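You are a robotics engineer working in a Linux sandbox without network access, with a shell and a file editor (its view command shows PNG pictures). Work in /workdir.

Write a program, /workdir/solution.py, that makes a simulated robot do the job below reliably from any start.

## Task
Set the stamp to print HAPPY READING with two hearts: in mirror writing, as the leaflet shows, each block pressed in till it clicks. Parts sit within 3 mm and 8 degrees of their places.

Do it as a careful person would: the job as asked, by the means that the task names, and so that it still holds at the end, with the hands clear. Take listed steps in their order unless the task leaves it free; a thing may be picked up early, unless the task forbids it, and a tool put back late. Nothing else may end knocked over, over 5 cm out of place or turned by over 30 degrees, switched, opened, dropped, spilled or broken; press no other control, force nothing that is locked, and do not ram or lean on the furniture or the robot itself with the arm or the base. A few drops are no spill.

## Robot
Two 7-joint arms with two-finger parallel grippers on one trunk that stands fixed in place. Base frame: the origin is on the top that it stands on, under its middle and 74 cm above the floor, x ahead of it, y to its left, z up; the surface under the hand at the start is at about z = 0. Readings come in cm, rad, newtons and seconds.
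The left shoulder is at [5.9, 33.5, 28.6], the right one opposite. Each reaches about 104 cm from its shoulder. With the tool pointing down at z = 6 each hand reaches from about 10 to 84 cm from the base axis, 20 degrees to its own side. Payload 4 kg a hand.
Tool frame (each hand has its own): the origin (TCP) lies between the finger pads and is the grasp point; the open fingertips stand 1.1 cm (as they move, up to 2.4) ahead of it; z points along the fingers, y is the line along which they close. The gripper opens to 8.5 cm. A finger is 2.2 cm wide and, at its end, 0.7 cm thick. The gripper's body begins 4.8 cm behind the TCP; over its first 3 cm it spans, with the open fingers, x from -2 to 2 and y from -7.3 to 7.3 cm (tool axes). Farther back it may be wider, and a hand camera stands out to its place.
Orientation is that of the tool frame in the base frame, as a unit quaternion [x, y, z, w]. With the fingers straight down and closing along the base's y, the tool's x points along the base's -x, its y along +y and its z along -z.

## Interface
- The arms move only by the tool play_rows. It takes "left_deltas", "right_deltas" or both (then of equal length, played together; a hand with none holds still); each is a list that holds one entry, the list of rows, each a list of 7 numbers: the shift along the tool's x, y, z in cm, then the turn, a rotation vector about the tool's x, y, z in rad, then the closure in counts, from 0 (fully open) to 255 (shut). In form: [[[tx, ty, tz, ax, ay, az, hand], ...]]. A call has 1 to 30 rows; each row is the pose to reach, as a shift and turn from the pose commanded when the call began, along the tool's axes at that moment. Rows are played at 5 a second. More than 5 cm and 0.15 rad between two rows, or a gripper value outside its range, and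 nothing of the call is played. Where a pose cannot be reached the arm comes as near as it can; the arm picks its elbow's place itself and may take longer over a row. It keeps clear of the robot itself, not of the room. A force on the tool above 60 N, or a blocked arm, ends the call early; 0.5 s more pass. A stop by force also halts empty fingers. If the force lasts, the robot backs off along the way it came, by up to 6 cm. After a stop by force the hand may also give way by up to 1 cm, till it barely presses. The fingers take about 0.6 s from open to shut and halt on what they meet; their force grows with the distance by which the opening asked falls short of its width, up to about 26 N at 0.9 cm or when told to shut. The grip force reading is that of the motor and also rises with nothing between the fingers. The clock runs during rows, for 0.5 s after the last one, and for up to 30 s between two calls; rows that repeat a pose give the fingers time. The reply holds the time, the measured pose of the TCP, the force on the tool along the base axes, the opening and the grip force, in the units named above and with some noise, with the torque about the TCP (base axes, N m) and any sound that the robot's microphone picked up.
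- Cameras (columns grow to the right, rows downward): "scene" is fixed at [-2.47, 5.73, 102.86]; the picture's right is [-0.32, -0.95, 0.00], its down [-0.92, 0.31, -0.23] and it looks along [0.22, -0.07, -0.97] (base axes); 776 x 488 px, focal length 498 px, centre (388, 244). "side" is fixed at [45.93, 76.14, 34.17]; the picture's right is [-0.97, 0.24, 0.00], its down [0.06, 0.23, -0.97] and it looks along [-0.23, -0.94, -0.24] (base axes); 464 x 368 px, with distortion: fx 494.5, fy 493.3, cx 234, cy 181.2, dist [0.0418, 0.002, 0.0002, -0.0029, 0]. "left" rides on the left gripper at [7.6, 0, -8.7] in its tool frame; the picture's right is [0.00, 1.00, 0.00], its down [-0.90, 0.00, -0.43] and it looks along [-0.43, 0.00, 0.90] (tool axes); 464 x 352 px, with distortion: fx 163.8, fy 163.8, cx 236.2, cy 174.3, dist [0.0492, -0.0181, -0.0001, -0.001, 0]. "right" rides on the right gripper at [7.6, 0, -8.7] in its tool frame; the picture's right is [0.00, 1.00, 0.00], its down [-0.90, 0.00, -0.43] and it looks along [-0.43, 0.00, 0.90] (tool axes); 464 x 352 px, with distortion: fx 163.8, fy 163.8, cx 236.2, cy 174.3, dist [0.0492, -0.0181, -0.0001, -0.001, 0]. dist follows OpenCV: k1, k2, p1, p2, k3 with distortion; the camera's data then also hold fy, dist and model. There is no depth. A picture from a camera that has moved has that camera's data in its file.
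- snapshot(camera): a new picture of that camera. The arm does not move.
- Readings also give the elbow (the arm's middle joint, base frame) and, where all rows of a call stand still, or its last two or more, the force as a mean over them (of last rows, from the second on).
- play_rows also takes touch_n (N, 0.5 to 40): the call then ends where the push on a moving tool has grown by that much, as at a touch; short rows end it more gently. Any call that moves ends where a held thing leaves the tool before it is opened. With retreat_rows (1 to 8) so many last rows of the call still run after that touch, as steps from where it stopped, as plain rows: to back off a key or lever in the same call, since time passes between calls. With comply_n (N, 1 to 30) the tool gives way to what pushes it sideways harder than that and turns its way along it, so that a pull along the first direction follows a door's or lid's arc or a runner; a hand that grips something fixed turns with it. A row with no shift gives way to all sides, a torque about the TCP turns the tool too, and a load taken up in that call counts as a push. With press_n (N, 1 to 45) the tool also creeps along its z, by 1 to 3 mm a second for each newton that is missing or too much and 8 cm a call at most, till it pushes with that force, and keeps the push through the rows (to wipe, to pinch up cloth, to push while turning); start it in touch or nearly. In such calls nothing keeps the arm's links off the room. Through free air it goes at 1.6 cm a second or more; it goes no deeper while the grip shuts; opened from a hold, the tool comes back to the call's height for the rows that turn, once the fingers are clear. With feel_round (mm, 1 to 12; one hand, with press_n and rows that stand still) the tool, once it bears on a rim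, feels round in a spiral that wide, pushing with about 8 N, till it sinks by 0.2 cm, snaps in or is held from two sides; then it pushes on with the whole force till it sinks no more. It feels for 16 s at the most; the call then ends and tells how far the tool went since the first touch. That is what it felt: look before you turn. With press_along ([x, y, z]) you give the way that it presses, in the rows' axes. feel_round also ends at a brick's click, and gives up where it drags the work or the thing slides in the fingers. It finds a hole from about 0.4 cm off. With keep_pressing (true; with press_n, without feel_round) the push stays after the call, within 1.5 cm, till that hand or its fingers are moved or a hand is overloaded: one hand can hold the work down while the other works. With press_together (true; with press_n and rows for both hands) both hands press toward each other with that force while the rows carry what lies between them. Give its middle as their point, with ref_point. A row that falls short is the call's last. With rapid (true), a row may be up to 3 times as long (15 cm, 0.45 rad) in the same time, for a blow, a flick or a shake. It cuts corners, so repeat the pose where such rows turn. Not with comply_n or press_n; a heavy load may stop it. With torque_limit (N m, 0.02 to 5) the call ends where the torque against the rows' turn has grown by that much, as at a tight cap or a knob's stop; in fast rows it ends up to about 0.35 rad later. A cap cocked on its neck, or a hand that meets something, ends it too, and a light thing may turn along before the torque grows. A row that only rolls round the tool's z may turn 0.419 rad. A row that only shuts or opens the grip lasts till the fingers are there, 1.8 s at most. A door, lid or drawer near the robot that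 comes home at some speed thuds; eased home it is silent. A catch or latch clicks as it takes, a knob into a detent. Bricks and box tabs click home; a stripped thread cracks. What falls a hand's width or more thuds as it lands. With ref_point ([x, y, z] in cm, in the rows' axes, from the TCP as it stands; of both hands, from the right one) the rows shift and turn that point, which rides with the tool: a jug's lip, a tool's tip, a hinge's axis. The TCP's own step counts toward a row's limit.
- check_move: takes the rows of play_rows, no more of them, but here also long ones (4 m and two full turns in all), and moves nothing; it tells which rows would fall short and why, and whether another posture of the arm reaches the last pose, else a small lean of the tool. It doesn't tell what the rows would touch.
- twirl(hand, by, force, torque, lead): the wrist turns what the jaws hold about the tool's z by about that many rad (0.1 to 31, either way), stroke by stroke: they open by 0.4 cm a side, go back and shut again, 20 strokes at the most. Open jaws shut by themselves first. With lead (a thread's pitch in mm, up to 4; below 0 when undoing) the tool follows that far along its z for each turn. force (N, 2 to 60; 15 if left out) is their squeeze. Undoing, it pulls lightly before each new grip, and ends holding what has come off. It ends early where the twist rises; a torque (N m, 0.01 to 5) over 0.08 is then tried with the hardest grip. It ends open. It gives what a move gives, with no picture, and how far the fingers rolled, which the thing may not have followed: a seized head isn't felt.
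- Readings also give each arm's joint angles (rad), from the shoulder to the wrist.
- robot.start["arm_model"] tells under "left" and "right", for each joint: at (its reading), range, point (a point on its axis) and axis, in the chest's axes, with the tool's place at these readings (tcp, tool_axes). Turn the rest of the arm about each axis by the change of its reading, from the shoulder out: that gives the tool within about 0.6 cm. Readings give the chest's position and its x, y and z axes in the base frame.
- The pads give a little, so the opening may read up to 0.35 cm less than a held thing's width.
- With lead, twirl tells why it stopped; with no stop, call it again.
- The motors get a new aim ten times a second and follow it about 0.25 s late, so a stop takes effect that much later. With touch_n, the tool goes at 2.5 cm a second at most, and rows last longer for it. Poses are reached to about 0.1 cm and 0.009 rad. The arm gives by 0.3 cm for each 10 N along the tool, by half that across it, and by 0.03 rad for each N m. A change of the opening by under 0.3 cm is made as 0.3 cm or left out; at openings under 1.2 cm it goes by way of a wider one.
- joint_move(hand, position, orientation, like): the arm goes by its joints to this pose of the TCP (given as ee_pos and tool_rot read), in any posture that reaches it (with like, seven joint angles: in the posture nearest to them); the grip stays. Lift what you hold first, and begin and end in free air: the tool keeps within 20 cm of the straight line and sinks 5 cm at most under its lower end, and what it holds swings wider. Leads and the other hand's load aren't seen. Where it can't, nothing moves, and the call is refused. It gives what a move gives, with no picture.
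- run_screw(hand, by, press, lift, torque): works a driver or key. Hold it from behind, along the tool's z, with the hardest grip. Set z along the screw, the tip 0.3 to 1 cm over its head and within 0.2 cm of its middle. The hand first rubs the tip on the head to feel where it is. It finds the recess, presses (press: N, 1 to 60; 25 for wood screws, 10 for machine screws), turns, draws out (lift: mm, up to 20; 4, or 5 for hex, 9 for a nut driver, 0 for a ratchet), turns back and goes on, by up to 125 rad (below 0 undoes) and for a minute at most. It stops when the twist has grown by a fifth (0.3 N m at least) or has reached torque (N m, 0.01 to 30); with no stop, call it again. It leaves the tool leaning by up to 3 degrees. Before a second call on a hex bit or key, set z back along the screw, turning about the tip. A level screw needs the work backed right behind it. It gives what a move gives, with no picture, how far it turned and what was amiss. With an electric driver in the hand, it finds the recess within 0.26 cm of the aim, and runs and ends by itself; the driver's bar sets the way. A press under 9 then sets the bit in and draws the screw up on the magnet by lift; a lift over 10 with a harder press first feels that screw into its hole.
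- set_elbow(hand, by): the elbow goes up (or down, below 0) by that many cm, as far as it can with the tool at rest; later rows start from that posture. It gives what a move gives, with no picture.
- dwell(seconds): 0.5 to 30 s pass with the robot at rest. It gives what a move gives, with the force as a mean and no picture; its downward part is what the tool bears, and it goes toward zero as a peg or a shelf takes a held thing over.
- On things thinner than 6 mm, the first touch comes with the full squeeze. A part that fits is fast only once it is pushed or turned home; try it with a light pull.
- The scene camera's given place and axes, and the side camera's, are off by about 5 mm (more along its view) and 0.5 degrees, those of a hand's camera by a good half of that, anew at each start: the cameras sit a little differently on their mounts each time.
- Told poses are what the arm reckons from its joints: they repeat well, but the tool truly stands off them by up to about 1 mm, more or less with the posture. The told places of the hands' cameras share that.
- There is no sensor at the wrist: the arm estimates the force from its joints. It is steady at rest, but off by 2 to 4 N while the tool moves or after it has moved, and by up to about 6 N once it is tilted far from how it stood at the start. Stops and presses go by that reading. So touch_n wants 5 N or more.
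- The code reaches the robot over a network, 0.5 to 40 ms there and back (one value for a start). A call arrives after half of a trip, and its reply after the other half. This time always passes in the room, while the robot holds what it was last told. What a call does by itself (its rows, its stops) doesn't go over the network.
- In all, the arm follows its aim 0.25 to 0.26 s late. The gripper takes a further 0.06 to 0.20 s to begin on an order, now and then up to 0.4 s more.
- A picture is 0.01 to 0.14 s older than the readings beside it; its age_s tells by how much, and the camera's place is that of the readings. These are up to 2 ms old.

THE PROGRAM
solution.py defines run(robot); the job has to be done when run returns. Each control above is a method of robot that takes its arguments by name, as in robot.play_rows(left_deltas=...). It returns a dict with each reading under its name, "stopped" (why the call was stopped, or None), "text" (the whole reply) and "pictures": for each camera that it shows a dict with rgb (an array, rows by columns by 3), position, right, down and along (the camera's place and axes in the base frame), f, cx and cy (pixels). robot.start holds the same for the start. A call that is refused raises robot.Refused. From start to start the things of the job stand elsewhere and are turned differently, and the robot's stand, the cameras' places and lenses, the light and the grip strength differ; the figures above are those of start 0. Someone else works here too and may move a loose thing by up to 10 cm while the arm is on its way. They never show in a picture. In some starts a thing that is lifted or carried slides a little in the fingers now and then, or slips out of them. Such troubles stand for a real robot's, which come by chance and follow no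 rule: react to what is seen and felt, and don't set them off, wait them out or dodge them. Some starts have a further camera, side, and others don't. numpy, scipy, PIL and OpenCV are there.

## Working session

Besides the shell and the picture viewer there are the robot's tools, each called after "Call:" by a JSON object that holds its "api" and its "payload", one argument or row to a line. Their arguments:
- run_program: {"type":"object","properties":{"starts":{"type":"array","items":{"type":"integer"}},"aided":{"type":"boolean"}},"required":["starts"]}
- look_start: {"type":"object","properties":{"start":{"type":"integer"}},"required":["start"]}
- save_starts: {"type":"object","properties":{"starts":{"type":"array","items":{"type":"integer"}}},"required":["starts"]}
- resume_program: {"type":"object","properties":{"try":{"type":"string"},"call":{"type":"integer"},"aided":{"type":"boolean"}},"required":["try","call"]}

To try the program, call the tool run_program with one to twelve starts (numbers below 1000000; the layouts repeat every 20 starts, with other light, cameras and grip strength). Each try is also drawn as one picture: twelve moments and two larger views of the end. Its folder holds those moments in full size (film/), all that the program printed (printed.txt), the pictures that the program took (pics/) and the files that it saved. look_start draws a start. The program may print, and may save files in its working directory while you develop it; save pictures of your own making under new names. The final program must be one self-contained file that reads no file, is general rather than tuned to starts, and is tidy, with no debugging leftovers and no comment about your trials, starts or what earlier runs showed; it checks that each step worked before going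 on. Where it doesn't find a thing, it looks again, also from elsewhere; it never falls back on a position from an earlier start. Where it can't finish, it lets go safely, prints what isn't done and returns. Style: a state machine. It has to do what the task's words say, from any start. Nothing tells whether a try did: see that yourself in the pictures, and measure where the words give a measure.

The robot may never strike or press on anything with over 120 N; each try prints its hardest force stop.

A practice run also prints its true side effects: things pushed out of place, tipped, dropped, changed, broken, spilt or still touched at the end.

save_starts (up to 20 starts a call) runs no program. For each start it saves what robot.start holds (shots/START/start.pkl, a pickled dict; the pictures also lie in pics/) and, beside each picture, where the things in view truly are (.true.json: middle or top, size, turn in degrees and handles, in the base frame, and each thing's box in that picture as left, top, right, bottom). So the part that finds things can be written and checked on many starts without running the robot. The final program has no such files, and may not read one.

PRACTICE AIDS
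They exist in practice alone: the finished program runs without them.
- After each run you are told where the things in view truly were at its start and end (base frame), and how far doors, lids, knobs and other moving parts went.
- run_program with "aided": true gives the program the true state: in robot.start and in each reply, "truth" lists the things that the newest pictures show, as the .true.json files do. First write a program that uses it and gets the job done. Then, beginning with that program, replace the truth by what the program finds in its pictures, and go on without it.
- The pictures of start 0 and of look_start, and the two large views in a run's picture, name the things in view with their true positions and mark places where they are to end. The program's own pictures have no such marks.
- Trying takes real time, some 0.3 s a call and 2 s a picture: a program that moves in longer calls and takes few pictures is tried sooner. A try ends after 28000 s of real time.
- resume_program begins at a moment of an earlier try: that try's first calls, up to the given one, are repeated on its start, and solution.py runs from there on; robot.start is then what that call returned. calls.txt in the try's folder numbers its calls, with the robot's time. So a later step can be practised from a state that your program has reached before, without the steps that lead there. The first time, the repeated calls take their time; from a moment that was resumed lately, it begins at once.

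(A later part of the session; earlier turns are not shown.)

```bash
cd /workdir && wc -l src/* solution.py && cat src/80_job.py
```

```text
    32 src/10_head.py
    25 src/15_dbg.py
   137 src/20_geometry.py
   119 src/30_arm.py
   101 src/40_view.py
   148 src/42_faces.py
   105 src/43_mount.py
   103 src/44_wood.py
   226 src/50_cell.py
   337 src/60_hand.py
   153 src/70_plan.py
   546 src/80_job.py
  2032 solution.py
  4064 total


# ---------------------------------------------------------------- the job

MOST_MISHAPS = 100
MOST_MISHAPS = 45  #DBG
TRIES_A_ROUND, SEARCHES_A_ROUND = 12, 20     # after so many for one socket, the others have their turn
MOST_ROUNDS = 3
MOST_SECONDS = 3600
MOST_SECONDS = 1700  #DBG


class Job:
    """The state machine. Each state is a method that returns the next; a mishap leads to recover."""

    def __init__(self, robot):
        self.robot, self.cell = robot, Cell(robot.start)
        self.troubles = (Mishap, robot.Refused, ValueError, IndexError, cv2.error)      # the last from pictures that show too little
        CELL.append(self.cell)  #DBG
        self.hands = [Hand(name, robot, self.cell) for name in ("left", "right")]
        self.hands[0].other, self.hands[1].other = self.hands[::-1]
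        self.hand = self.hands[0]
        self.uncalibrated = list(self.hands)
        self.slot = self.block = self.plan = None
        self.views = []                  # of the block that is being taken
        self.failures = []               # the poses of blocks that could not be taken
        self.hindrances = []             # sockets, and the poses of blocks in the way of the one for each
        self.search_eyes = []            # where the camera has searched from
        self.searches, self.tries, self.regrips = Counter(), Counter(), Counter()     # by socket
        self.clues = []                  # places where something may have fallen
        self.clicks = 0                  # heard before the block went in
        self.unconfirmed = False         # a block has been let go in its socket, but not been seen there
        self.unpressed = set()           # sockets whose block has not clicked

    def run(self):
        state, mishaps = self.locate, 0
        while state is not None and mishaps < MOST_MISHAPS and self.cell.readings["clock"] < MOST_SECONDS:
            log(state.__name__, self.hand.name, self.slot)  #DBG
            try:
                state = state()
            except self.troubles as mishap:
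                print(f"{state.__name__}: {mishap}")
                if not isinstance(mishap, Mishap): import traceback; log(traceback.format_exc())  #DBG
                log('MISHAP', mishap); dump(self, f'{state.__name__}: {mishap}')  #DBG
                self.hand.failed_goals.append(self.hand.goal)
                if state in (self.inspect, self.examine, self.decide, self.approach, self.grasp):
                    self.failures.append(self.block.pose)
                state, mishaps = self.recover, mishaps + (20 if isinstance(mishap, Collision) else 1)
        self.finish()

    # ------------------------------------------------------------ looking

    def use(self, hand):
        self.hand = hand.other
        hand.other.park()
        self.hand = hand

    def see(self, known=()):
        """Take a picture with the working hand and note what it shows beside the held block and the known boxes."""
        view, boxes = self.hand.snapshot(), [*self.hand.load_boxes(), *known]
        if self.cell.shows_mount(view, boxes) and self.cell.track_mount(view, boxes) is None:
            raise Mishap("the mount is not where it was")
        return view, self.cell.observe(view, boxes)

    def look(self, point, height, earlier=(), hands=None):
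        self.go_above(point, height, earlier, hands)
        return self.see()

    def go_above(self, point, height, earlier, hands=None):
        """Bring a camera to where it sees the point from above, with the hand that gets there best."""
        options = [(cost + 1.5 * (hand is not self.hand), hand, pose, posture)
                   for hand in hands or self.hands for cost, pose, posture in hand.viewpoints(point, height, earlier)[:3]]
        for _, hand, pose, posture in sorted(options, key=lambda option: option[0]):
            self.use(hand)
            try:
                hand.travel(pose, posture, FULLY_OPEN if hand.load is None else None)
            except NoWay:
                continue
            return
        raise Mishap("no hand can look there")

    def scene_view(self, picture):
        arms = [box for hand in self.hands for box in hand.arm.boxes(*hand.joints)]
        return View(picture, told_pose(picture), TRUNK + arms, colour_cast(picture))

    def locate(self):
        """Find the mat and the mount roughly; failing that, look again from higher up."""
        pictures = self.robot.start["pictures"]
        for _ in range(3):
            views = [self.scene_view(pictures["scene"])] + [hand.view(pictures[hand.name]) for hand in self.hands]
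            if self.cell.find_mat(views, 0.05):
                self.cell.mount = self.cell.spot_mount(views)
            if self.cell.mount is not None:
                self.cell.forget_search()
                return self.calibrate
            for hand in self.hands:
                hand.move(nudged(hand.aim, [-3, 3 * np.sign(hand.arm.shoulder[1]), 4, 0, 0, 0.2]))
            pictures = {name: self.robot.snapshot(camera=name)["pictures"][name] for name in ("scene", "left", "right")}
        print("The mat and the mount were not found.")
        return None

    def calibrate(self):
        """Learn how a hand's camera sits on it, from the mount seen with the wrist turned three ways."""
        hand, cell, views, marks = self.uncalibrated[0], self.cell, [], []
        self.use(hand)
        for roll in np.array([1.7, 0, -1.7]) * np.sign(hand.joints[6] + 1e-9):
            poses = frame(cell.mount[:3, 3] + 6.5 * Z, spin(Z, np.radians(np.arange(0, 360, 15))) @ TOOL_DOWN) @ frame(-2.5 * X)
            postures, cost = hand.postures(poses[:, None])
            best = np.argmin(cost + 3 * np.abs(postures[:, 6] - roll))
            if np.isinf(cost[best]):
                poses = shifted(poses, 6 * (poses[0, :3, 3] - hand.arm.shoulder) * [1, 1, 0] / 20)
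                postures, cost = hand.postures(poses[:, None])
                best = np.argmin(cost + 3 * np.abs(postures[:, 6] - roll))
            hand.travel(poses[best], postures[best], FULLY_OPEN)
            views.append(hand.snapshot())
            marks.append(cell.track_mount(views[-1], doubt=6))
            if marks[-1] is None:
                raise Mishap("the mount is not where it was seen")
        correction, mount, miss = calibrate(views, marks, level(*cell.mount[:2, 3], MOUNT_TOP, yaw_of(cell.mount)))
        log('  calibration', difference(np.eye(4), correction)[:3], '%.2f' % miss)  #DBG
        if miss > 0.4:
            raise Mishap("the views of the mount do not agree")
        hand.camera, cell.mount = hand.camera @ correction, mount
        self.uncalibrated.remove(hand)
        for view in views:
            view.pose = view.pose @ correction
        cell.find_mat(views)
        for view in views:
            cell.observe(view)
        return self.choose

    def find_mount(self):
        """Look for the mount from several sides, and with the scene camera."""
        hand, cell, eyes = self.hand, self.cell, []
        for height in (20, 26, 17, 30):
            self.go_above(cell.mount[:3, 3], height, eyes, None if hand.load is None else [hand])
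            view = self.hand.snapshot()
            if cell.track_mount(view, hand.load_boxes(), doubt=6) is not None:
                cell.observe(view, hand.load_boxes())
                return self.choose
            eyes.append(view.eye)
            guess = cell.spot_mount([view, self.scene_view(self.robot.snapshot(camera="scene")["pictures"]["scene"])])
            cell.mount = cell.mount if guess is None else guess
        raise Mishap("the mount was not found")

    def search(self):
        """Look where something may have fallen, or else at a part of the top that has not been seen lately."""
        self.searches[self.slot] += 1
        point, height = (self.clues.pop(), 19) if self.clues else (self.unsearched_point(), 23)
        view, _ = self.look(point, height, self.search_eyes)
        self.search_eyes.append(view.eye)
        self.cell.find_mat([view])
        log('  search', len(self.cell.loose), ''.join(b.label or '?' for b in self.cell.loose))  #DBG
        return self.choose

    def unsearched_point(self):
        """The most promising point to search next: near where the wanted block was last, or else near the middle."""
        cell = self.cell
        if not len(cell.unseen) or (self.searches[self.slot] == 1 and self.search_eyes):
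            cell.forget_search()
        last = cell.last_seen.get(TEXT[self.slot]) if self.tries else None
        worth = (length(cell.unseen[:, None] - cell.unseen) < 12).sum(1) - 0.2 * length(cell.unseen - self.hand.pose[:3, 3])
        worth -= 0.5 * length(cell.unseen - cell.mat[:3, 3] + 8 * X) if last is None else 2 * length(cell.unseen - last)
        point = cell.unseen[worth.argmax()]
        cell.unseen = cell.unseen[length(cell.unseen - point) > 5]
        return point

    # ------------------------------------------------------------ taking a block

    def choose(self):
        """Take up what is unfinished; else decide on the next socket, and on the block to handle for it."""
        cell = self.cell
        for unfinished, state in ((cell.mount_is_lost, self.find_mount), (self.uncalibrated, self.calibrate),
                                  (self.hand.load is not None, self.carry), (self.unconfirmed, self.confirm)):
            if unfinished:
                return state
        open_slots = [slot for slot in range(len(TEXT)) if slot not in cell.seated and self.rounds(slot) < MOST_ROUNDS]
        if not open_slots:
            return self.review
        self.slot = min(open_slots, key=self.rounds)
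        surveyed = len(cell.loose) + len(cell.seated) >= len(TEXT) or len(self.search_eyes) >= 8 or self.tries
        hindering = [block for block in cell.loose if self.is_in_the_way(block) and self.failures_at(block) < 6]
        wanted = [block for block in cell.loose if block.label == TEXT[self.slot]]
        unread = [block for block in cell.loose if block.label is None and self.failures_at(block) <= self.searches[self.slot]]
        if self.clues or not surveyed or not (hindering or wanted or unread):
            return self.search
        self.block = min(hindering or wanted or unread,
                         key=lambda block: apart(block.pose, cell.mount) + 30 * self.failures_at(block))
        return self.inspect

    def rounds(self, slot):
        return self.tries[slot] // TRIES_A_ROUND + self.searches[slot] // SEARCHES_A_ROUND

    def failures_at(self, block):
        return sum(length((pose - block.pose)[:2, 3]) < 2 for pose in self.failures)

    def is_in_the_way(self, block):
        return (self.cell.is_on_mount(block)
                or any(slot == self.slot and apart(block.pose, pose) < 1.5 for slot, pose in self.hindrances))

    def best_plan(self, block):
        """Straight to the socket if the block is the wanted one and can go there, or else to a free place."""
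        def best(plans):
            return min(filter(None, plans), key=lambda plan: plan.cost + 1.5 * (plan.hand is not self.hand), default=None)

        def exact():
            plan = best(plan_setting(hand, block, self.slot) for hand in self.hands if block.label == TEXT[self.slot])
            return plan if plan and plan.cost < 18 else best([plan] + [plan_staging(hand, block, GRIPS) for hand in self.hands])

        def rough():
            return best(plan_staging(hand, block, rough_grips(block, self.cell.mount)) for hand in self.hands)

        doubtful = block.match < 0.7 or self.failures_at(block) in (2, 4, 6)
        return rough() or exact() if doubtful else exact() or rough()

    def update_block(self, block):
        """Note a better reading of the chosen block."""
        self.cell.replace(self.block)
        self.cell.replace(self.cell.nearest(block.pose[:3, 3], 1.4), block)
        self.block = block

    def inspect(self):
        """Look at the chosen block from straight above."""
        cell, point = self.cell, self.block.pose[:3, 3]
        plan = self.block.label and self.best_plan(self.block)
        view, seen = self.look(point, 15, hands=plan and [plan.hand])
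        self.views, block = [view], sighted(view, seen, self.block, 2.2)
        if block is None and (self.block.label or not cell.is_on_mount(self.block)):
            cell.replace(self.block)
            raise Mishap("a block is not where it was seen")
        self.update_block(block or self.block)
        log('  block', self.block.label, '%.2f' % self.block.match, self.block.pose[:3, 3])  #DBG
        if self.block.label is None or cell.is_on_mount(self.block):
            return self.examine
        needed = self.block.label == TEXT[self.slot] or self.is_in_the_way(self.block)
        return self.decide if needed and not self.clues else self.choose

    def examine(self):
        """Look from two more sides at a block that is not simply standing on the mat or the table."""
        cell = self.cell
        for _ in range(2):
            self.go_above(self.block.pose[:3, 3], 15, [view.eye for view in self.views])
            self.views.append(self.hand.snapshot())
        if self.block.label:
            slot = int(apart(cell.mount @ SEATS, self.block.pose).argmin())
            if slot not in cell.seated and all(cell.read_seat(view, slot) > 0.8 for view in self.views):
                cell.replace(self.block)
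                self.slot, self.clicks = slot, cell.clicks
                self.note_seated()
                return self.confirm
            standing = self.fit_standing(self.views[-1])
            self.update_block(standing if standing.match > 0.8 else self.block._replace(match=0.5))
            return self.decide
        self.update_block(self.fit_lying(self.views))
        cell.observe(self.views[0], block_boxes(self.block, 0.3))
        if self.block.match < 0.8:
            self.update_block(self.fit_lying(self.views))      # now apart from any block that it touches
        if self.block.match < 0.45:
            cell.replace(self.block)
            raise Mishap("what looked like a block is none")
        return self.decide

    def fit_standing(self, view):
        """The chosen block by its glyph in the first picture and this one, on whatever support suits both."""
        fits = [match_face([self.views[0], view], standing_on(self.views[0], self.block, support).pose,
                           self.block.label, [0.3, 0.3, 0, 0, 0, 0.1]) for support in SUPPORTS]
        return max(fits, key=lambda fit: fit.match)

    def fit_lying(self, views):
        """The chosen block by its wood; it matches no better than the last picture bears it out."""
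        clear = functools.partial(self.cell.clear_of_others, self.block)
        fits = [fit_body(views, spot, clear) for spot in self.cell.resting_spots(views[0], self.block.pose[:3, 3])]
        body = max(fits, key=lambda fit: fit.match)
        log('  body %.2f last %.2f tilt %.0f' % (body.match, body_match(views[-1], body.pose, clear), np.degrees(np.arccos(np.clip(body.pose[2, 2], -1, 1)))), body.pose[:3, 3], len(fits))  #DBG
        return body._replace(match=min(body.match, body_match(views[-1], body.pose, clear)))

    def decide(self):
        """Plan the grip; where there is none, the neighbours are to be cleared away first."""
        self.tries[self.slot] += 1
        if self.tries[self.slot] % TRIES_A_ROUND == 0:
            return self.choose
        self.plan = self.best_plan(self.block)
        if self.plan is not None:
            log('  plan', self.plan.hand.name, 'cost %.1f' % self.plan.cost, 'set' if self.plan.rest is None else 'stage', 'angle', self.plan.grip.angle, 'open %.1f' % self.plan.grip.opening)  #DBG
            return self.approach
        self.hindrances += [(self.slot, other.pose) for other in self.cell.loose if 0 < apart(other.pose, self.block.pose) < 6]
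        raise Mishap("there is no way to take the block")

    def measure(self, view):
        """The chosen block by the earlier pictures and this one, or None if they do not agree."""
        block = self.block
        if self.plan.grip.axis is None:
            return block if sighted(view, self.cell.sight_blocks(view), block, 1.8) else None
        if block.label:
            standing = self.fit_standing(view)
            return standing if standing.match > 0.8 else None
        body = self.fit_lying(self.views + [view])
        agrees = body.pose[:3, 2] @ block.pose[:3, 2] > 0.97 and apart(body.pose, block.pose) < 0.35
        return None if body.match < 0.7 else block if agrees else body

    def approach(self):
        """Go to just short of the block, and see that it still lies as planned with room around it."""
        hand, grip, planned = self.plan.hand, self.plan.grip, self.block
        self.use(hand)
        tool = planned.pose @ grip.tool
        hand.travel(backed_off(tool), self.plan.posture, grip.opening, [tool, shifted(tool, APPROACH * Z)])
        view, _ = self.see(block_boxes(planned, 0.3))
        block = self.measure(view)
        if block is None:
            self.cell.observe(view)
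            raise Mishap("the block does not lie as it did")
        log('  near %.2f' % block.match, difference(planned.pose, block.pose), 'z %.2f' % block.pose[2, 3])  #DBG
        self.update_block(block)
        tool = block.pose @ grip.tool
        as_planned = length(difference(planned.pose, block.pose)[3:]) < 0.2 and hand.can_reach(tool)
        room = clearance(hand, tool[None], grip, self.cell.things(block), grip.opening)[0]
        return self.grasp if as_planned and room > 0.05 else self.decide

    def grasp(self):
        hand, grip, block = self.hand, self.plan.grip, self.block
        tool = block.pose @ grip.tool
        if apart(hand.aim, backed_off(tool)) > 0.2:
            hand.move(backed_off(tool))
        if hand.touch(tool, 12) > 0.35:
            raise Mishap("the fingers met something on their way")
        if apart(hand.pose, tool) > 0.2:
            hand.steer(tool)
        hand.set_opening(0.0)
        log('  width %.2f' % hand.width, 'off', difference(tool, hand.pose))  #DBG
        if not 1.8 < hand.width < (3.7 if grip.axis is None else 2.6):
            raise Mishap("the fingers did not close on the block")
        hand.load = frame((inverse(hand.pose) @ block.pose)[:3, 3] * [1, 0, 1], grip.tool[:3, :3].T)
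        self.cell.replace(block)
        hand.move(shifted(hand.aim, 2.5 * Z))
        if self.cell.is_on_mount(block):
            try:
                self.see()
            except Mishap:
                hand.move(tool, pressing=True)
                hand.let_go()
                raise Mishap("the mount came up with the block") from None
        self.failures = [pose for pose in self.failures if apart(pose, block.pose) > 3]
        return self.carry

    # ------------------------------------------------------------ putting it down or in

    def check_hold(self):
        if self.hand.width < 1.5:
            raise Mishap("the block slipped out")

    def carry(self):
        """Bring the held block to above its socket."""
        hand = self.hand
        self.check_hold()
        if self.plan.in_seat is None:
            return self.put_down
        tool = self.seated_tool()
        postures, cost = hand.postures(np.array([[hover_above(tool), tool]]))
        if np.isinf(cost[0]):
            return self.put_down
        try:
            hand.travel(hover_above(tool), postures[0], then=[tool])
        except NoWay as mishap:
            raise self.give_back(str(mishap)) from None
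        chaos(self)  #DBG
        return self.align

    def put_down(self):
        """Put the held block on a free place of the mat."""
        hand, grip, cell = self.hand, self.plan.grip, self.cell
        self.check_hold()
        rest = np.eye(3) if self.plan.rest is None else self.plan.rest
        self.plan = self.plan._replace(in_seat=None)
        cost, goal, posture = plan_putting(hand, grip, rest, free_spots(cell, None), hand.joints)
        if np.isinf(cost):
            raise Mishap("there is no place to put the block")
        tool = goal @ inverse(hand.load)
        hand.travel(shifted(tool, APPROACH * Z), posture, then=[tool, backed_off(tool)])
        self.see()
        if hand.room(tool[None], hand.skin(), cell.things()[2:])[0] < 0.4:
            raise Mishap("the place for the block is taken")
        short = hand.touch(tool, 6)
        log('  put', goal[:3, 3], 'short %.2f' % short, 'push %.1f' % hand.push)  #DBG
        if short > 0.9:
            raise Mishap("the block met something on its way down")
        self.check_hold()
        hand.let_go()
        hand.move(backed_off(hand.aim))
        self.block = Reading(0, None, frame(goal[:3, 3]))
        cell.replace(None, self.block)
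        return self.inspect

    def seated_tool(self):
        return self.cell.seat(self.slot) @ self.plan.in_seat @ inverse(self.hand.load)

    def give_back(self, reason):
        """A mishap after which the held block is put down and taken afresh."""
        self.plan = self.plan._replace(in_seat=None)
        self.regrips[self.slot] += 1
        return Mishap(reason)

    def check_load(self, view):
        """Measure where the block sits between the fingers. One that has slid may have tipped, too."""
        hand = self.hand
        held = hand.pose @ hand.load
        reading = fit_face([view], held, self.block.label, [0.3, 0.3, 0, 0, 0, 0.1], ink_by_colour)
        shift = (reading.pose[:3, 3] - held[:3, 3]) @ hand.pose[:3, :3]
        log('  held %.2f' % reading.match, np.round(shift * 10, 2), 'mm', 'width %.2f' % hand.width)  #DBG
        if reading.match < 0.62 or length(shift) > 0.14 + 0.06 * self.regrips[self.slot]:
            raise self.give_back("the block has slid in the fingers")
        hand.load = shifted(hand.load, 0.4 * shift[0] * X)

    def align(self):
        """See that neither the block nor the mount has moved, and bring the peg down to just above the socket."""
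        hand, cell = self.hand, self.cell
        for lowered in (False, True):
            self.check_hold()
            view, planned = hand.snapshot(), self.seated_tool()
            lost = cell.track_mount(view, hand.load_boxes()) is None
            change = difference(planned, self.seated_tool())
            log('  mount', change, lost)  #DBG
            if lost or np.abs(change * [1, 1, 1, 5, 5, 5]).max() > (0.25 if lowered else 0.6):
                raise Mishap("the mount has moved")
            self.check_load(view)
            if not lowered:
                aside = -0.1 * cell.mount[:3, 0] * (self.slot - 1 in cell.seated and self.slot + 1 not in cell.seated)
                hand.steer(shifted(hover_above(self.seated_tool()), aside - 0.5 * Z))
                if hand.touch(shifted(hand.aim, (MOUNT_TOP + 1.0 - CLEAR_HEIGHT) * Z), 8) > 0.3:
                    self.clues.append(cell.seat(self.slot)[:3, 3])
                    raise self.give_back("the block met something above its socket")
        return self.insert

    def insert(self):
        """Lower the peg into the socket and press till it clicks."""
        hand, tool = self.hand, self.seated_tool()
        self.clicks = self.cell.clicks
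        for height in (0.3, 0.13):
            hand.steer(shifted(tool, (PEG[2] + height) * Z))
            log('  steer', difference(tool, hand.pose))  #DBG
        hand.move(shifted(hand.aim, -0.55 * Z), step=0.2, pressing=True)
        log('  enter', difference(tool, hand.pose), 'lag %.2f push %.1f' % (hand.pose[2, 3] - hand.aim[2, 3], hand.push))  #DBG
        if hand.pose[2, 3] - tool[2, 3] > PEG[2] - 0.25:
            hand.feel_round()
            log('  felt', difference(tool, hand.pose))  #DBG
            if hand.pose[2, 3] - tool[2, 3] > PEG[2] - 0.3:
                raise self.give_back("the peg did not find its socket")
        self.check_hold()
        self.note_seated()
        try:
            if self.cell.clicks == self.clicks:
                hand.press(17)
            log('  pressed', difference(tool, hand.pose), self.cell.clicks - self.clicks)  #DBG
        finally:
            hand.let_go()
        hand.move(hover_above(tool))
        return self.confirm

    def note_seated(self):
        self.cell.seated.add(self.slot)
        self.unpressed.add(self.slot)
        self.unconfirmed = True

    def confirm(self):
        """See that the block sits in its socket; if it has not clicked, it is to be pressed from above."""
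        cell = self.cell
        if cell.clicks > self.clicks:
            self.unpressed.discard(self.slot)
        views = [self.see()[0]]
        while cell.read_seat(views[-1], self.slot) < 0.8:
            if len(views) == 4:
                cell.seated.discard(self.slot)
                self.unpressed.discard(self.slot)
                self.unconfirmed = False
                self.clues.append(cell.seat(self.slot)[:3, 3])
                raise Mishap("the block is not in its socket")
            views.append(self.look(cell.seat(self.slot)[:3, 3], 15, [view.eye for view in views], [self.hand])[0])
        self.unconfirmed = self.slot in self.unpressed
        return self.press_home if self.unconfirmed else self.choose

    def press_home(self):
        """Press on the block's face with shut fingers, harder than any click takes."""
        hand, cell = self.hand, self.cell
        seat = cell.seat(self.slot)
        tools = seat @ frame((BLOCK[2] / 2 + fingertip(0)) * Z, spin(Z, [0, np.pi]) @ TOOL_DOWN)
        postures, cost = hand.postures(np.stack([shifted(tools, 2 * Z), tools], 1))
        best = np.argmin(cost + hand.effort(postures))
        hand.travel(shifted(tools[best], 2 * Z), postures[best], 0.0, [tools[best]])
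        self.see()
        if apart(seat, cell.seat(self.slot)) > 0.3:
            raise Mishap("the mount has moved")
        hand.move(shifted(tools[best], 0.3 * Z))
        hand.press(47)
        self.unpressed.discard(self.slot)
        hand.opening = 3.0
        hand.move(shifted(tools[best], 2.5 * Z))
        return self.confirm

    # ------------------------------------------------------------ ending and recovering

    def review(self):
        """Read the whole stamp once more; a socket that does not show its block is done again."""
        cell, doubtful, eyes = self.cell, set(self.cell.seated), []
        for _ in range(3):
            if doubtful:
                view, _ = self.look(np.mean([cell.seat(slot)[:3, 3] for slot in doubtful], 0), 17, eyes)
                doubtful = {slot for slot in doubtful if cell.read_seat(view, slot) < 0.8}
                eyes.append(view.eye)
        cell.seated -= doubtful
        return self.choose if doubtful else None

    def recover(self):
        """Get clear of whatever the hand is at, and take up the job again."""
        hand, cell = self.hand, self.cell
        if cell.mount is None:
            return self.locate
        if hand.load is not None and hand.width < 1.5:
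            cell.last_seen[TEXT[self.slot]] = hand.pose[:3, 3] * [1, 1, 0]
            self.clues += 2 * [hand.pose[:3, 3] * [1, 1, 0] + 2 * Z]
            cell.forget_search()
            hand.load = None
        if hand.load is None and hand.opening == 0 and hand.width > 1:
            hand.let_go()
        hand.withdraw()
        return self.choose

    def attempt(self, step):
        try:
            step()
        except self.troubles as mishap:
            print(f"{step.__name__}: {mishap}")

    def finish(self):
        """Let go of anything still held, clear the hands away, and tell what is not done."""
        hand = self.hand
        for step in (hand.withdraw, self.put_down, hand.withdraw, self.put_down, hand.lower_load):
            if hand.load is not None:
                self.attempt(step)
        for step in (hand.withdraw, hand.park) if self.cell.mount is not None else ():
            self.attempt(step)
        missing = [f"{TEXT[slot]} (socket {slot + 1})" for slot in range(len(TEXT))
                   if slot not in self.cell.seated or slot in self.unpressed]
        print("Not done: " + ", ".join(missing) if missing else "The stamp is set.")


def run(robot):
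    Job(robot).run()
```

```bash
cd /workdir && cat src/10_head.py src/15_dbg.py src/20_geometry.py src/30_arm.py src/40_view.py
```

```text
"""Set the greeting stamp to print HAPPY READING with two hearts.

The hands' cameras find and read the blocks. In the leaflet's order each block is
picked, stood upright first where need be, set in its socket and pressed till it clicks.
Lengths are in cm; a pose is a 4 x 4 matrix in the base frame.
"""
import functools
import itertools
from collections import Counter, namedtuple

import cv2
import numpy as np
from scipy.optimize import least_squares
from scipy.spatial.transform import Rotation

# The kit. A block's frame lies in its middle: z out of its face, y to the top of its glyph.
# The mount's frame lies in the middle of its top, with the axes of a block that is set in it.
TEXT = "*HAPPY*READING"                  # in the leaflet's order; * is a heart
BLOCK = np.array([2.1, 2.3, 2.5])
PEG = np.array([1.3, 1.6, 0.8])
BODY_MIDDLE = np.array([0.0, 0.0, PEG[2] / 2])
MOUNT = np.array([18.4, 10.4, 2.6])
SOCKET = np.array([1.37, 1.67])
SOCKETS = np.array([[(3 - k) * 2.25, y, 0.0] for y in (2.5, -2.5) for k in range(7)])
SEAT_HEIGHT = BLOCK[2] / 2 - PEG[2]
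MAT = np.array([76.0, 33.0, 0.8])
MAT_COLOUR = np.array([-0.26, 0.0, 0.24])    # logarithms of red, green and blue, less that of green
MOUNT_TOP = MAT[2] + MOUNT[2]

X, Y, Z = np.eye(3)
TOOL_DOWN = np.diag([-1.0, 1.0, -1.0])
FULLY_OPEN = 8.5
import pickle, time  #DBG
np.set_printoptions(precision=2, suppress=True, linewidth=170)  #DBG
LOG, SHOTS, CELL = [], [], []  #DBG
def log(*a):  #DBG
    open('log.txt', 'a').write('%6.1f ' % (CELL[0].readings['clock'] if CELL else 0) + ' '.join(str(x) for x in a) + '\n')  #DBG
def record(hand, reply):  #DBG
    c = hand.cell; p = dict(reply['pictures'][hand.name]); rgb = p.pop('rgb'); n = len(SHOTS)  #DBG
    cv2.imwrite('s%03d.png' % n, rgb[:, :, ::-1]); SHOTS.append(1); log('  shot', n)  #DBG
    pickle.dump(dict(cam=hand.name, p=p, pose=hand.pose, width=hand.width, camera=hand.camera, cast=hand.cast, load=hand.load, mat=c.mat, mount=c.mount, seated=set(c.seated), loose=[tuple(b) for b in c.loose], joints={h.name: h.joints for h in (hand, hand.other)}, truth=reply.get('truth')), open('s%03d.pkl' % n, 'wb'))  #DBG
def dump(job, why):  #DBG
    plain = lambda o, skip: {k: v for k, v in vars(o).items() if k not in skip}  #DBG
    cell = plain(job.cell, ('blue', 'footings')); cell['readings'] = {k: v for k, v in cell['readings'].items() if k != 'pictures'}; cell['loose'] = [tuple(b) for b in cell['loose']]  #DBG
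    plan = job.plan and (job.plan.hand.name, tuple(job.plan.grip), job.plan.posture, job.plan.in_seat, job.plan.rest)  #DBG
    SHOTS_D.append(1); log('  dump', len(SHOTS_D))  #DBG
    pickle.dump(dict(why=why, cell=cell, hands={h.name: plain(h, ('robot', 'cell', 'arm', 'other')) for h in job.hands}, hand=job.hand.name, slot=job.slot, block=job.block and tuple(job.block), plan=plan, start={k: v for k, v in job.robot.start.items() if k != 'pictures'}), open('d%02d.pkl' % len(SHOTS_D), 'wb'))  #DBG
SHOTS_D = []  #DBG
CHAOS, DICE = 0.25, []  #DBG
def chaos(job):  #DBG
    if not DICE: DICE.append(np.random.default_rng(int(1000 * abs(job.robot.start['pictures']['scene']['position'][0]))))  #DBG
    r, h = DICE[0], job.hand  #DBG
    if 'truth' not in job.robot.start or r.random() > CHAOS or job.tries[job.slot] > 3: return  #DBG
    step = np.r_[r.normal(0, [0, 0.5, 1.5, 2.5][r.integers(4)], 2), r.uniform(0, 2), r.normal(0, [0, 0.2, 0.4][r.integers(3)], 3)]  #DBG
    step[2] += 2 * length(step[3:5])  #DBG
    h.move(nudged(h.aim, step)); h.set_opening(4.0); h.move(shifted(h.aim, 3 * Z)); h.set_opening(0.0); log('  CHAOS', step)  #DBG
    raise Mishap('chaos')  #DBG


# ---------------------------------------------------------------- geometry

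Box = namedtuple("Box", "pose half rounding", defaults=[0.0])


def spin(axis, angle):
    """Rotation matrices about a unit axis."""
    x, y, z = axis
    cross = np.array([[0, -z, y], [z, 0, -x], [-y, x, 0]])
    angle = np.asarray(angle, float)[..., None, None]
    return np.eye(3) + np.sin(angle) * cross + (1 - np.cos(angle)) * (cross @ cross)


def frame(position=(0, 0, 0), rotation=np.eye(3)):
    position = np.asarray(position, float)
    pose = np.zeros(np.broadcast_shapes(position.shape[:-1], rotation.shape[:-2]) + (4, 4))
    pose[..., :3, :3], pose[..., :3, 3], pose[..., 3, 3] = rotation, position, 1
    return pose


def level(x, y, z, yaw):
    return frame((x, y, z), spin(Z, yaw))


def inverse(pose):
    return np.linalg.inv(pose)


def place(pose, points):
    """Points of a frame, or of many frames, in the parent's axes."""
    return points @ np.swapaxes(pose[..., :3, :3], -1, -2) + pose[..., None, :3, 3]


def shifted(pose, shift):
    return frame(shift) @ pose


def nudged(pose, step):
    """The pose after a shift and a turn about its own origin, both in the parent's axes."""
    step = np.asarray(step, float)
    turn = Rotation.from_rotvec(step[..., 3:]).as_matrix()
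    return frame(pose[..., :3, 3] + step[..., :3], turn @ pose[..., :3, :3])


def difference(start, end):
    """The shift and turn from one pose to another, in the axes of the first."""
    step = inverse(start) @ end
    return np.concatenate([step[..., :3, 3], Rotation.from_matrix(step[..., :3, :3]).as_rotvec()], -1)


def length(vectors):
    return np.linalg.norm(vectors, axis=-1)


def apart(first, second):
    return length(first[..., :3, 3] - second[..., :3, 3])


def yaw_of(pose):
    return np.arctan2(pose[..., 1, 0], pose[..., 0, 0])


def wrapped(angle, period=2 * np.pi):
    return (angle + period / 2) % period - period / 2


def straight(start, end, step=4.5, turn=0.14):
    """Poses on the straight way between two, without the first."""
    shift, rotation = np.split(difference(start, end), 2)
    count = int(max(1, np.ceil(length(shift) / step), np.ceil(length(rotation) / turn)))
    share = np.arange(1, count + 1)[:, None] / count
    return start @ frame(share * shift, Rotation.from_rotvec(share * rotation).as_matrix())


def span_box(low, high, pose=np.eye(4), rounding=0.0):
    low, high = np.minimum(low, high), np.maximum(low, high)
    return Box(pose @ frame((low + high) / 2), (high - low) / 2, rounding)


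def rod(start, end, radius):
    start, end = np.asarray(start, float), np.asarray(end, float)
    turn = Rotation.align_vectors([end - start], [Z])[0].as_matrix()
    return Box(frame((start + end) / 2, turn), Z * length(end - start) / 2, radius)


def moved_boxes(pose, boxes, rounding=0.0):
    return [Box(pose @ box.pose, box.half, box.rounding + rounding) for box in boxes]


def box_skin(box, spacing):
    """Points all over the surface of a box."""
    axes = [np.linspace(-half, half, int(np.ceil(2 * half / spacing)) + 1) for half in box.half]
    points = np.array(list(itertools.product(*axes)))
    return place(box.pose, points[np.isclose(np.abs(points), box.half).any(1)])


def gap(points, boxes, most=5.0):
    """The distance of each point from the nearest box, below zero inside of one."""
    flat = points.reshape(-1, 3)
    result = np.full(len(flat), float(most))
    for box in boxes:
        reach = np.abs(box.pose[:3, :3]) @ box.half + box.rounding + most
        near = np.flatnonzero(np.abs(flat[:, 2] - box.pose[2, 3]) < reach[2])
        for axis in (1, 0):
            near = near[np.abs(flat[near, axis] - box.pose[axis, 3]) < reach[axis]]
        out = np.abs((flat[near] - box.pose[:3, 3]) @ box.pose[:3, :3]) - box.half
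        distance = length(np.maximum(out, 0)) + np.minimum(out.max(1), 0) - box.rounding
        result[near] = np.minimum(result[near], distance)
    return result.reshape(points.shape[:-1])


def hidden(eye, points, boxes):
    """Whether a box stands between the eye and each point."""
    sights = np.float32(points - eye).reshape(-1, 3).T
    result = np.zeros(sights.shape[1], bool)
    for box in boxes:
        rates = 1 / (np.float32(box.pose[:3, :3].T) @ sights + 1e-9)
        middle = np.float32((box.pose[:3, 3] - eye) @ box.pose[:3, :3])[:, None] * rates
        half = np.float32(box.half + box.rounding)[:, None] * np.abs(rates)
        enter, leave = (middle - half).max(0), (middle + half).min(0)
        result |= (enter < leave) & (enter < 1) & (leave > 0)
    return result.reshape(points.shape[:-1])


BODY = span_box(-BLOCK / 2 + Z * PEG[2], BLOCK / 2)
BLOCK_BOXES = [BODY, Box(frame(Z * (PEG[2] - BLOCK[2]) / 2), PEG / 2)]
BLOCK_CORNERS = np.vstack([box_skin(box, 9) for box in BLOCK_BOXES])
BLOCK_SKIN = np.vstack([box_skin(box, 1.2) for box in BLOCK_BOXES])
MOUNT_BOX = Box(frame(-Z * MOUNT[2] / 2), MOUNT / 2)
SEATS = frame(SOCKETS + SEAT_HEIGHT * Z)
TABLE = span_box((-200, -200, -50), (200, 200, 0))


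def seated_boxes(mount, slots, rounding=0.0):
    return [Box(mount @ SEATS[slot] @ BODY.pose, BODY.half, rounding) for slot in slots]


# ---------------------------------------------------------------- the robot's shape and reach

TRUNK = [rod((0, 0, -5), (0, 0, 5), 5.2), span_box((-11, -2.8, 8.2), (7.4, 2.8, 10.9)),
         rod((0.3, 0, 11), (-20, 0, 80), 2.0)]
BEHIND_TRUNK = span_box((-80, -0.5, -30), (-2, 0.5, 90), frame((0.3, 0, 11), spin(Y, -0.286)))     # no arm reaches round there
HOUSINGS = [span_box((5.5, -2, -12.3), (9.8, 2, -7.8)), span_box((-6.2, -2, -12.5), (-3, 2, -7.5)),
            span_box((-3.8, -4.2, -15), (3.8, 4.2, -7.2)), span_box((0, -4.6, -18.5), (8, 4.6, -15))]
PALM = span_box((-2, -4.2, -15), (2, 4.2, -5.5))
CAMERA_SPOT = np.array([7.6, 0, -8.7])
TWISTS = (0.0, 0.5, -0.5, 1.0, -1.0)     # of the upper arm; at 0 the elbow stands highest


def fingertip(opening):
    """How far the fingertips stand ahead of the TCP; the fingers swing on links of 5.75 cm."""
    return np.sqrt(5.75 ** 2 - (opening / 2 - 0.55) ** 2) - 3.32


def finger_boxes(opening):
    tip, inner = fingertip(opening), opening / 2
    links = [(1.1, 0.72, -1.0, 0.0), (1.1, 1.15, -2.2, -1.0), (1.35, 1.7, -3.6, -2.2),
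             (1.35, 3.0, -5.4, -3.6), (2.0, 1.4, -9.5, -4.6), (1.4, min(4.0, 7.3 - inner), -11.0, -5.4)]
    return [span_box((-width, side * inner, tip + back), (width, side * (inner + thickness), tip + front))
            for width, thickness, back, front in links for side in (1, -1)]


@functools.lru_cache
def gripper_skin(opening):
    boxes = finger_boxes(opening) + HOUSINGS
    return np.vstack([box_skin(box, 0.56 if k < 4 else 1.4 if k < 8 else 2.3) for k, box in enumerate(boxes)])


class Arm:
    """The kinematics of one arm, for many postures at once."""

    def __init__(self, model, chest):
        self.at, self.limits = np.array(model["at"]), np.array(model["range"])
        self.points = np.array(model["point"]) + chest
        self.axes = np.array(model["axis"]) / length(model["axis"])[:, None]
        self.tool = frame(np.array(model["tcp"]) + chest, np.array(model["tool_axes"]).T)
        self.shoulder = np.append(self.points[0, :2], self.points[1, 2])
        self.upper, self.fore = length(self.points[[3, 5]] - self.points[[1, 3]])
        self.wrist = length(self.points[5] - self.tool[:3, 3])
        self.pedestal = [rod(self.shoulder * [1, 1, 0], self.shoulder - 13 * Z, 4.8),
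                         rod(self.shoulder - 6 * Z, self.shoulder, 6.5)]

    def forward(self, joints):
        """The tool's poses, and a point on each joint's axis and its direction."""
        rotation, shift, points, axes = np.eye(3)[None].repeat(len(joints), 0), 0, [], []
        for k in range(7):
            points.append(rotation @ self.points[k] + shift)
            axes.append(rotation @ self.axes[k])
            rotation = rotation @ spin(self.axes[k], joints[:, k] - self.at[k])
            shift = points[-1] - rotation @ self.points[k]
        return frame(shift, rotation) @ self.tool, np.stack(points, 1), np.stack(axes, 1)

    def pose(self, joints):
        return self.forward(joints[None])[0][0]

    def solve(self, poses, twist):
        """The joints that reach each pose with this twist of the upper arm, and how far they miss it."""
        target, pointing = poses[:, :3, 3], poses[:, :3, 2]
        wrist = target - self.wrist * pointing - self.shoulder
        out = length(wrist[:, :2])
        span = np.clip(length(wrist), 20, self.upper + self.fore - 0.5)
        joints = np.zeros((len(poses), 7))
        joints[:, 0] = np.arctan2(wrist[:, 1], wrist[:, 0]) * np.sign(self.axes[0, 2])
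        joints[:, 3] = np.arccos((span ** 2 - self.upper ** 2 - self.fore ** 2) / (2 * self.upper * self.fore))
        joints[:, 1] = np.arctan2(out, wrist[:, 2]) - np.arcsin(self.fore * np.sin(joints[:, 3]) / span)
        lean = np.arctan2((pointing[:, :2] * wrist[:, :2]).sum(1) / out, -pointing[:, 2])
        joints[:, 5] = np.pi - lean - joints[:, 1] - joints[:, 3]
        free = [0, 1, 3, 4, 5]
        for turn in range(15):
            joints[:, 2] = twist * min(1, turn / 4)
            tool, points, axes = self.forward(joints)
            error = np.hstack([target - tool[:, :3, 3], 30 * (pointing - tool[:, :3, 2])])
            rates = np.concatenate([np.cross(axes, tool[:, None, :3, 3] - points),
                                    30 * np.cross(axes, tool[:, None, :3, 2])], 2)[:, free]
            step = np.linalg.solve(rates @ rates.swapaxes(1, 2) + 2 * np.eye(5), rates @ error[..., None])[..., 0]
            joints[:, free] += step / np.maximum(1, 2 * np.abs(step).max(1, keepdims=True))
        tool, _, axes = self.forward(joints)
        joints[:, 6] = np.arctan2((np.cross(tool[:, :3, 0], poses[:, :3, 0]) * axes[:, 6]).sum(1),
                                  (tool[:, :3, 0] * poses[:, :3, 0]).sum(1))
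        return joints, length(error)

    def follow(self, joints, poses):
        """The postures that rows through these poses lead to: the joints move as little as they can."""
        postures = []
        for pose in poses:
            for _ in range(3):
                tool, points, axes = (part[0] for part in self.forward(joints[None]))
                error = (difference(tool, pose).reshape(2, 3) @ tool[:3, :3].T * [[1], [30]]).ravel()
                rates = np.hstack([np.cross(axes, tool[:3, 3] - points), 30 * axes])
                joints = joints + rates @ np.linalg.solve(rates.T @ rates + 0.5 * np.eye(6), error)
            postures.append(joints)
        return np.array(postures)

    def slack(self, joints):
        """How far the nearest joint is from its end."""
        return np.minimum(joints - self.limits[:, 0], self.limits[:, 1] - joints).min(-1)

    def link_gap(self, joints, boxes):
        """How far the links stay from the boxes, and the wrist from the arm's own pedestal."""
        tool, points, _ = self.forward(joints)
        flange = tool[:, :3, 3] - 14 * tool[:, :3, 2]
        share = np.linspace(0, 1, 7)[:, None]
        links = [start[:, None] + share * (end - start)[:, None] for start, end in
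                 ((points[:, 2], points[:, 3]), (points[:, 3], points[:, 5]), (points[:, 5], flange))]
        return np.min([gap(links[0], boxes, 14).min(1) - 6.3, gap(links[1], boxes, 14).min(1) - 6.0,
                       gap(links[2], boxes + self.pedestal, 14).min(1) - 5.1], 0)

    @functools.lru_cache
    def boxes(self, *joints):
        """The room that the arm takes in one posture."""
        tool, points, _ = (part[0] for part in self.forward(np.array([joints])))
        return self.pedestal + [rod(points[1], points[3], 6.0), rod(points[3], points[5], 5.5),
                                rod(points[5], tool[:3, 3] - 12 * tool[:3, 2], 5.0),
                                span_box((-6, -7, -18), (10, 7, 2), tool)]


# ---------------------------------------------------------------- pictures

def lookup(image, pixels):
    """The image's values at these pixels."""
    count = pixels.size // 2
    table = np.zeros((count // 512 + 1, 512, 2), np.float32)
    table.reshape(-1, 2)[:count] = pixels.reshape(-1, 2)
    values = cv2.remap(image, table, None, cv2.INTER_LINEAR, borderMode=cv2.BORDER_REPLICATE)
    return values.reshape((-1,) + image.shape[2:])[:count].reshape(pixels.shape[:-1] + image.shape[2:])


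def grid(*axes):
    return np.stack(np.meshgrid(*axes, indexing="ij"), -1)


def steps(reach, step):
    return np.arange(-round(reach / step), round(reach / step) + 1) * step


PLAN_STEP = 0.25
PLAN = grid(np.arange(0, 65, PLAN_STEP), np.arange(-70, 70, PLAN_STEP), [0])[:, :, 0]


def told_pose(picture):
    return frame(picture["position"], np.array([picture[axis] for axis in ("right", "down", "along")]).T)


def colour_cast(picture):
    """By how much the logarithms of a camera's colours are off, judged by the bluest large thing, the mat."""
    colours = np.log(cv2.blur(np.float32(picture["rgb"]), (9, 9)) + 6).reshape(-1, 3)
    colours = colours[colours[:, 1] > min(3.5, np.median(colours[:, 1]))]
    blueness = colours[:, 2] - colours[:, 0]
    low, high = np.percentile(blueness, [90, 96])
    mat = np.median(colours[(blueness >= low) & (blueness <= high)], 0)
    return np.float32(np.clip(mat - mat[1] - MAT_COLOUR, -0.25, 0.25))


class View:
    """A picture without distortion, its camera's pose, and the boxes that block its sight."""

    def __init__(self, picture, pose, blinds, cast=0.0):
        self.pose, self.blinds = pose, list(blinds)
        self.lens = np.array([[picture["f"], 0, picture["cx"]],
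                              [0, picture.get("fy", picture["f"]), picture["cy"]], [0, 0, 1]])
        self.size = np.array(picture["rgb"].shape[1::-1])
        self.source = cv2.initUndistortRectifyMap(self.lens, np.array(picture.get("dist", np.zeros(5))), None,
                                                  self.lens, tuple(self.size), cv2.CV_32FC2)[0]
        self.rgb = cv2.remap(np.float32(picture["rgb"]), self.source, None, cv2.INTER_LANCZOS4,
                             borderMode=cv2.BORDER_REPLICATE).clip(0, 255)
        self.log, self.green = np.log(self.rgb + 6) - cast, self.rgb[..., 1].copy()

    @property
    def eye(self):
        return self.pose[:3, 3]

    def pixels(self, points, pose=None):
        pose = self.pose if pose is None else pose
        seen = (points - pose[:3, 3]) @ (pose[:3, :3] @ self.lens.T)
        return seen[..., :2] / np.maximum(seen[..., 2:], 1e-3)

    def rays(self, pixels):
        """The directions of sight through these pixels."""
        rays = np.insert(pixels, 2, 1, -1) @ (self.pose[:3, :3] @ np.linalg.inv(self.lens)).T
        return rays / length(rays)[..., None]

    def at_height(self, point, height):
        """Where the line of sight through the point is at this height."""
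        return self.eye + (point - self.eye) * ((height - self.eye[2]) / (point[..., 2:] - self.eye[2]))

    def shows(self, points, boxes=()):
        pixels = self.pixels(points)
        within = [((where > 2) & (where < self.size - 3)).all(-1) for where in (pixels, lookup(self.source, pixels))]
        return within[0] & within[1] & ~hidden(self.eye, points, self.blinds + list(boxes))

    def sample(self, image, points):
        return lookup(image, self.pixels(points))


def ramp(values, zero, one):
    return np.clip((values - zero) / (one - zero), 0, 1)


def plan_view(view, match, height, boxes=()):
    """A map of the work top at this height: 1 where the pixels match, -1 where not, 0 where unseen."""
    points = PLAN + height * Z
    near = ramp(length(points - view.eye) / (view.eye[2] - height), 2.2, 1.4)
    return np.float32((2 * view.sample(np.float32(match), points) - 1) * near * view.shows(points, boxes))


def find_rectangle(plan, size, height, yaws):
    """How well a level rectangle can cover the matching part of a map, up to 1, and its pose there."""
    offsets = grid(*[steps(length(size[:2]) / 2 + 2, PLAN_STEP)] * 2)
    fits = []
    for yaw in yaws:
        out = (np.abs(offsets @ spin(Z, yaw)[:2, :2]) - size[:2] / 2).max(-1)
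        kernel = np.float32(2 * ramp(out, PLAN_STEP / 2, -PLAN_STEP / 2) - ramp(out, 2.5, 1.5))
        cover = cv2.filter2D(plan, -1, kernel, borderType=cv2.BORDER_CONSTANT) / np.abs(kernel).sum()
        fits.append((cover.max(), level(*PLAN.reshape(-1, 3)[cover.argmax(), :2], height, yaw)))
    return max(fits, key=lambda fit: fit[0])
```

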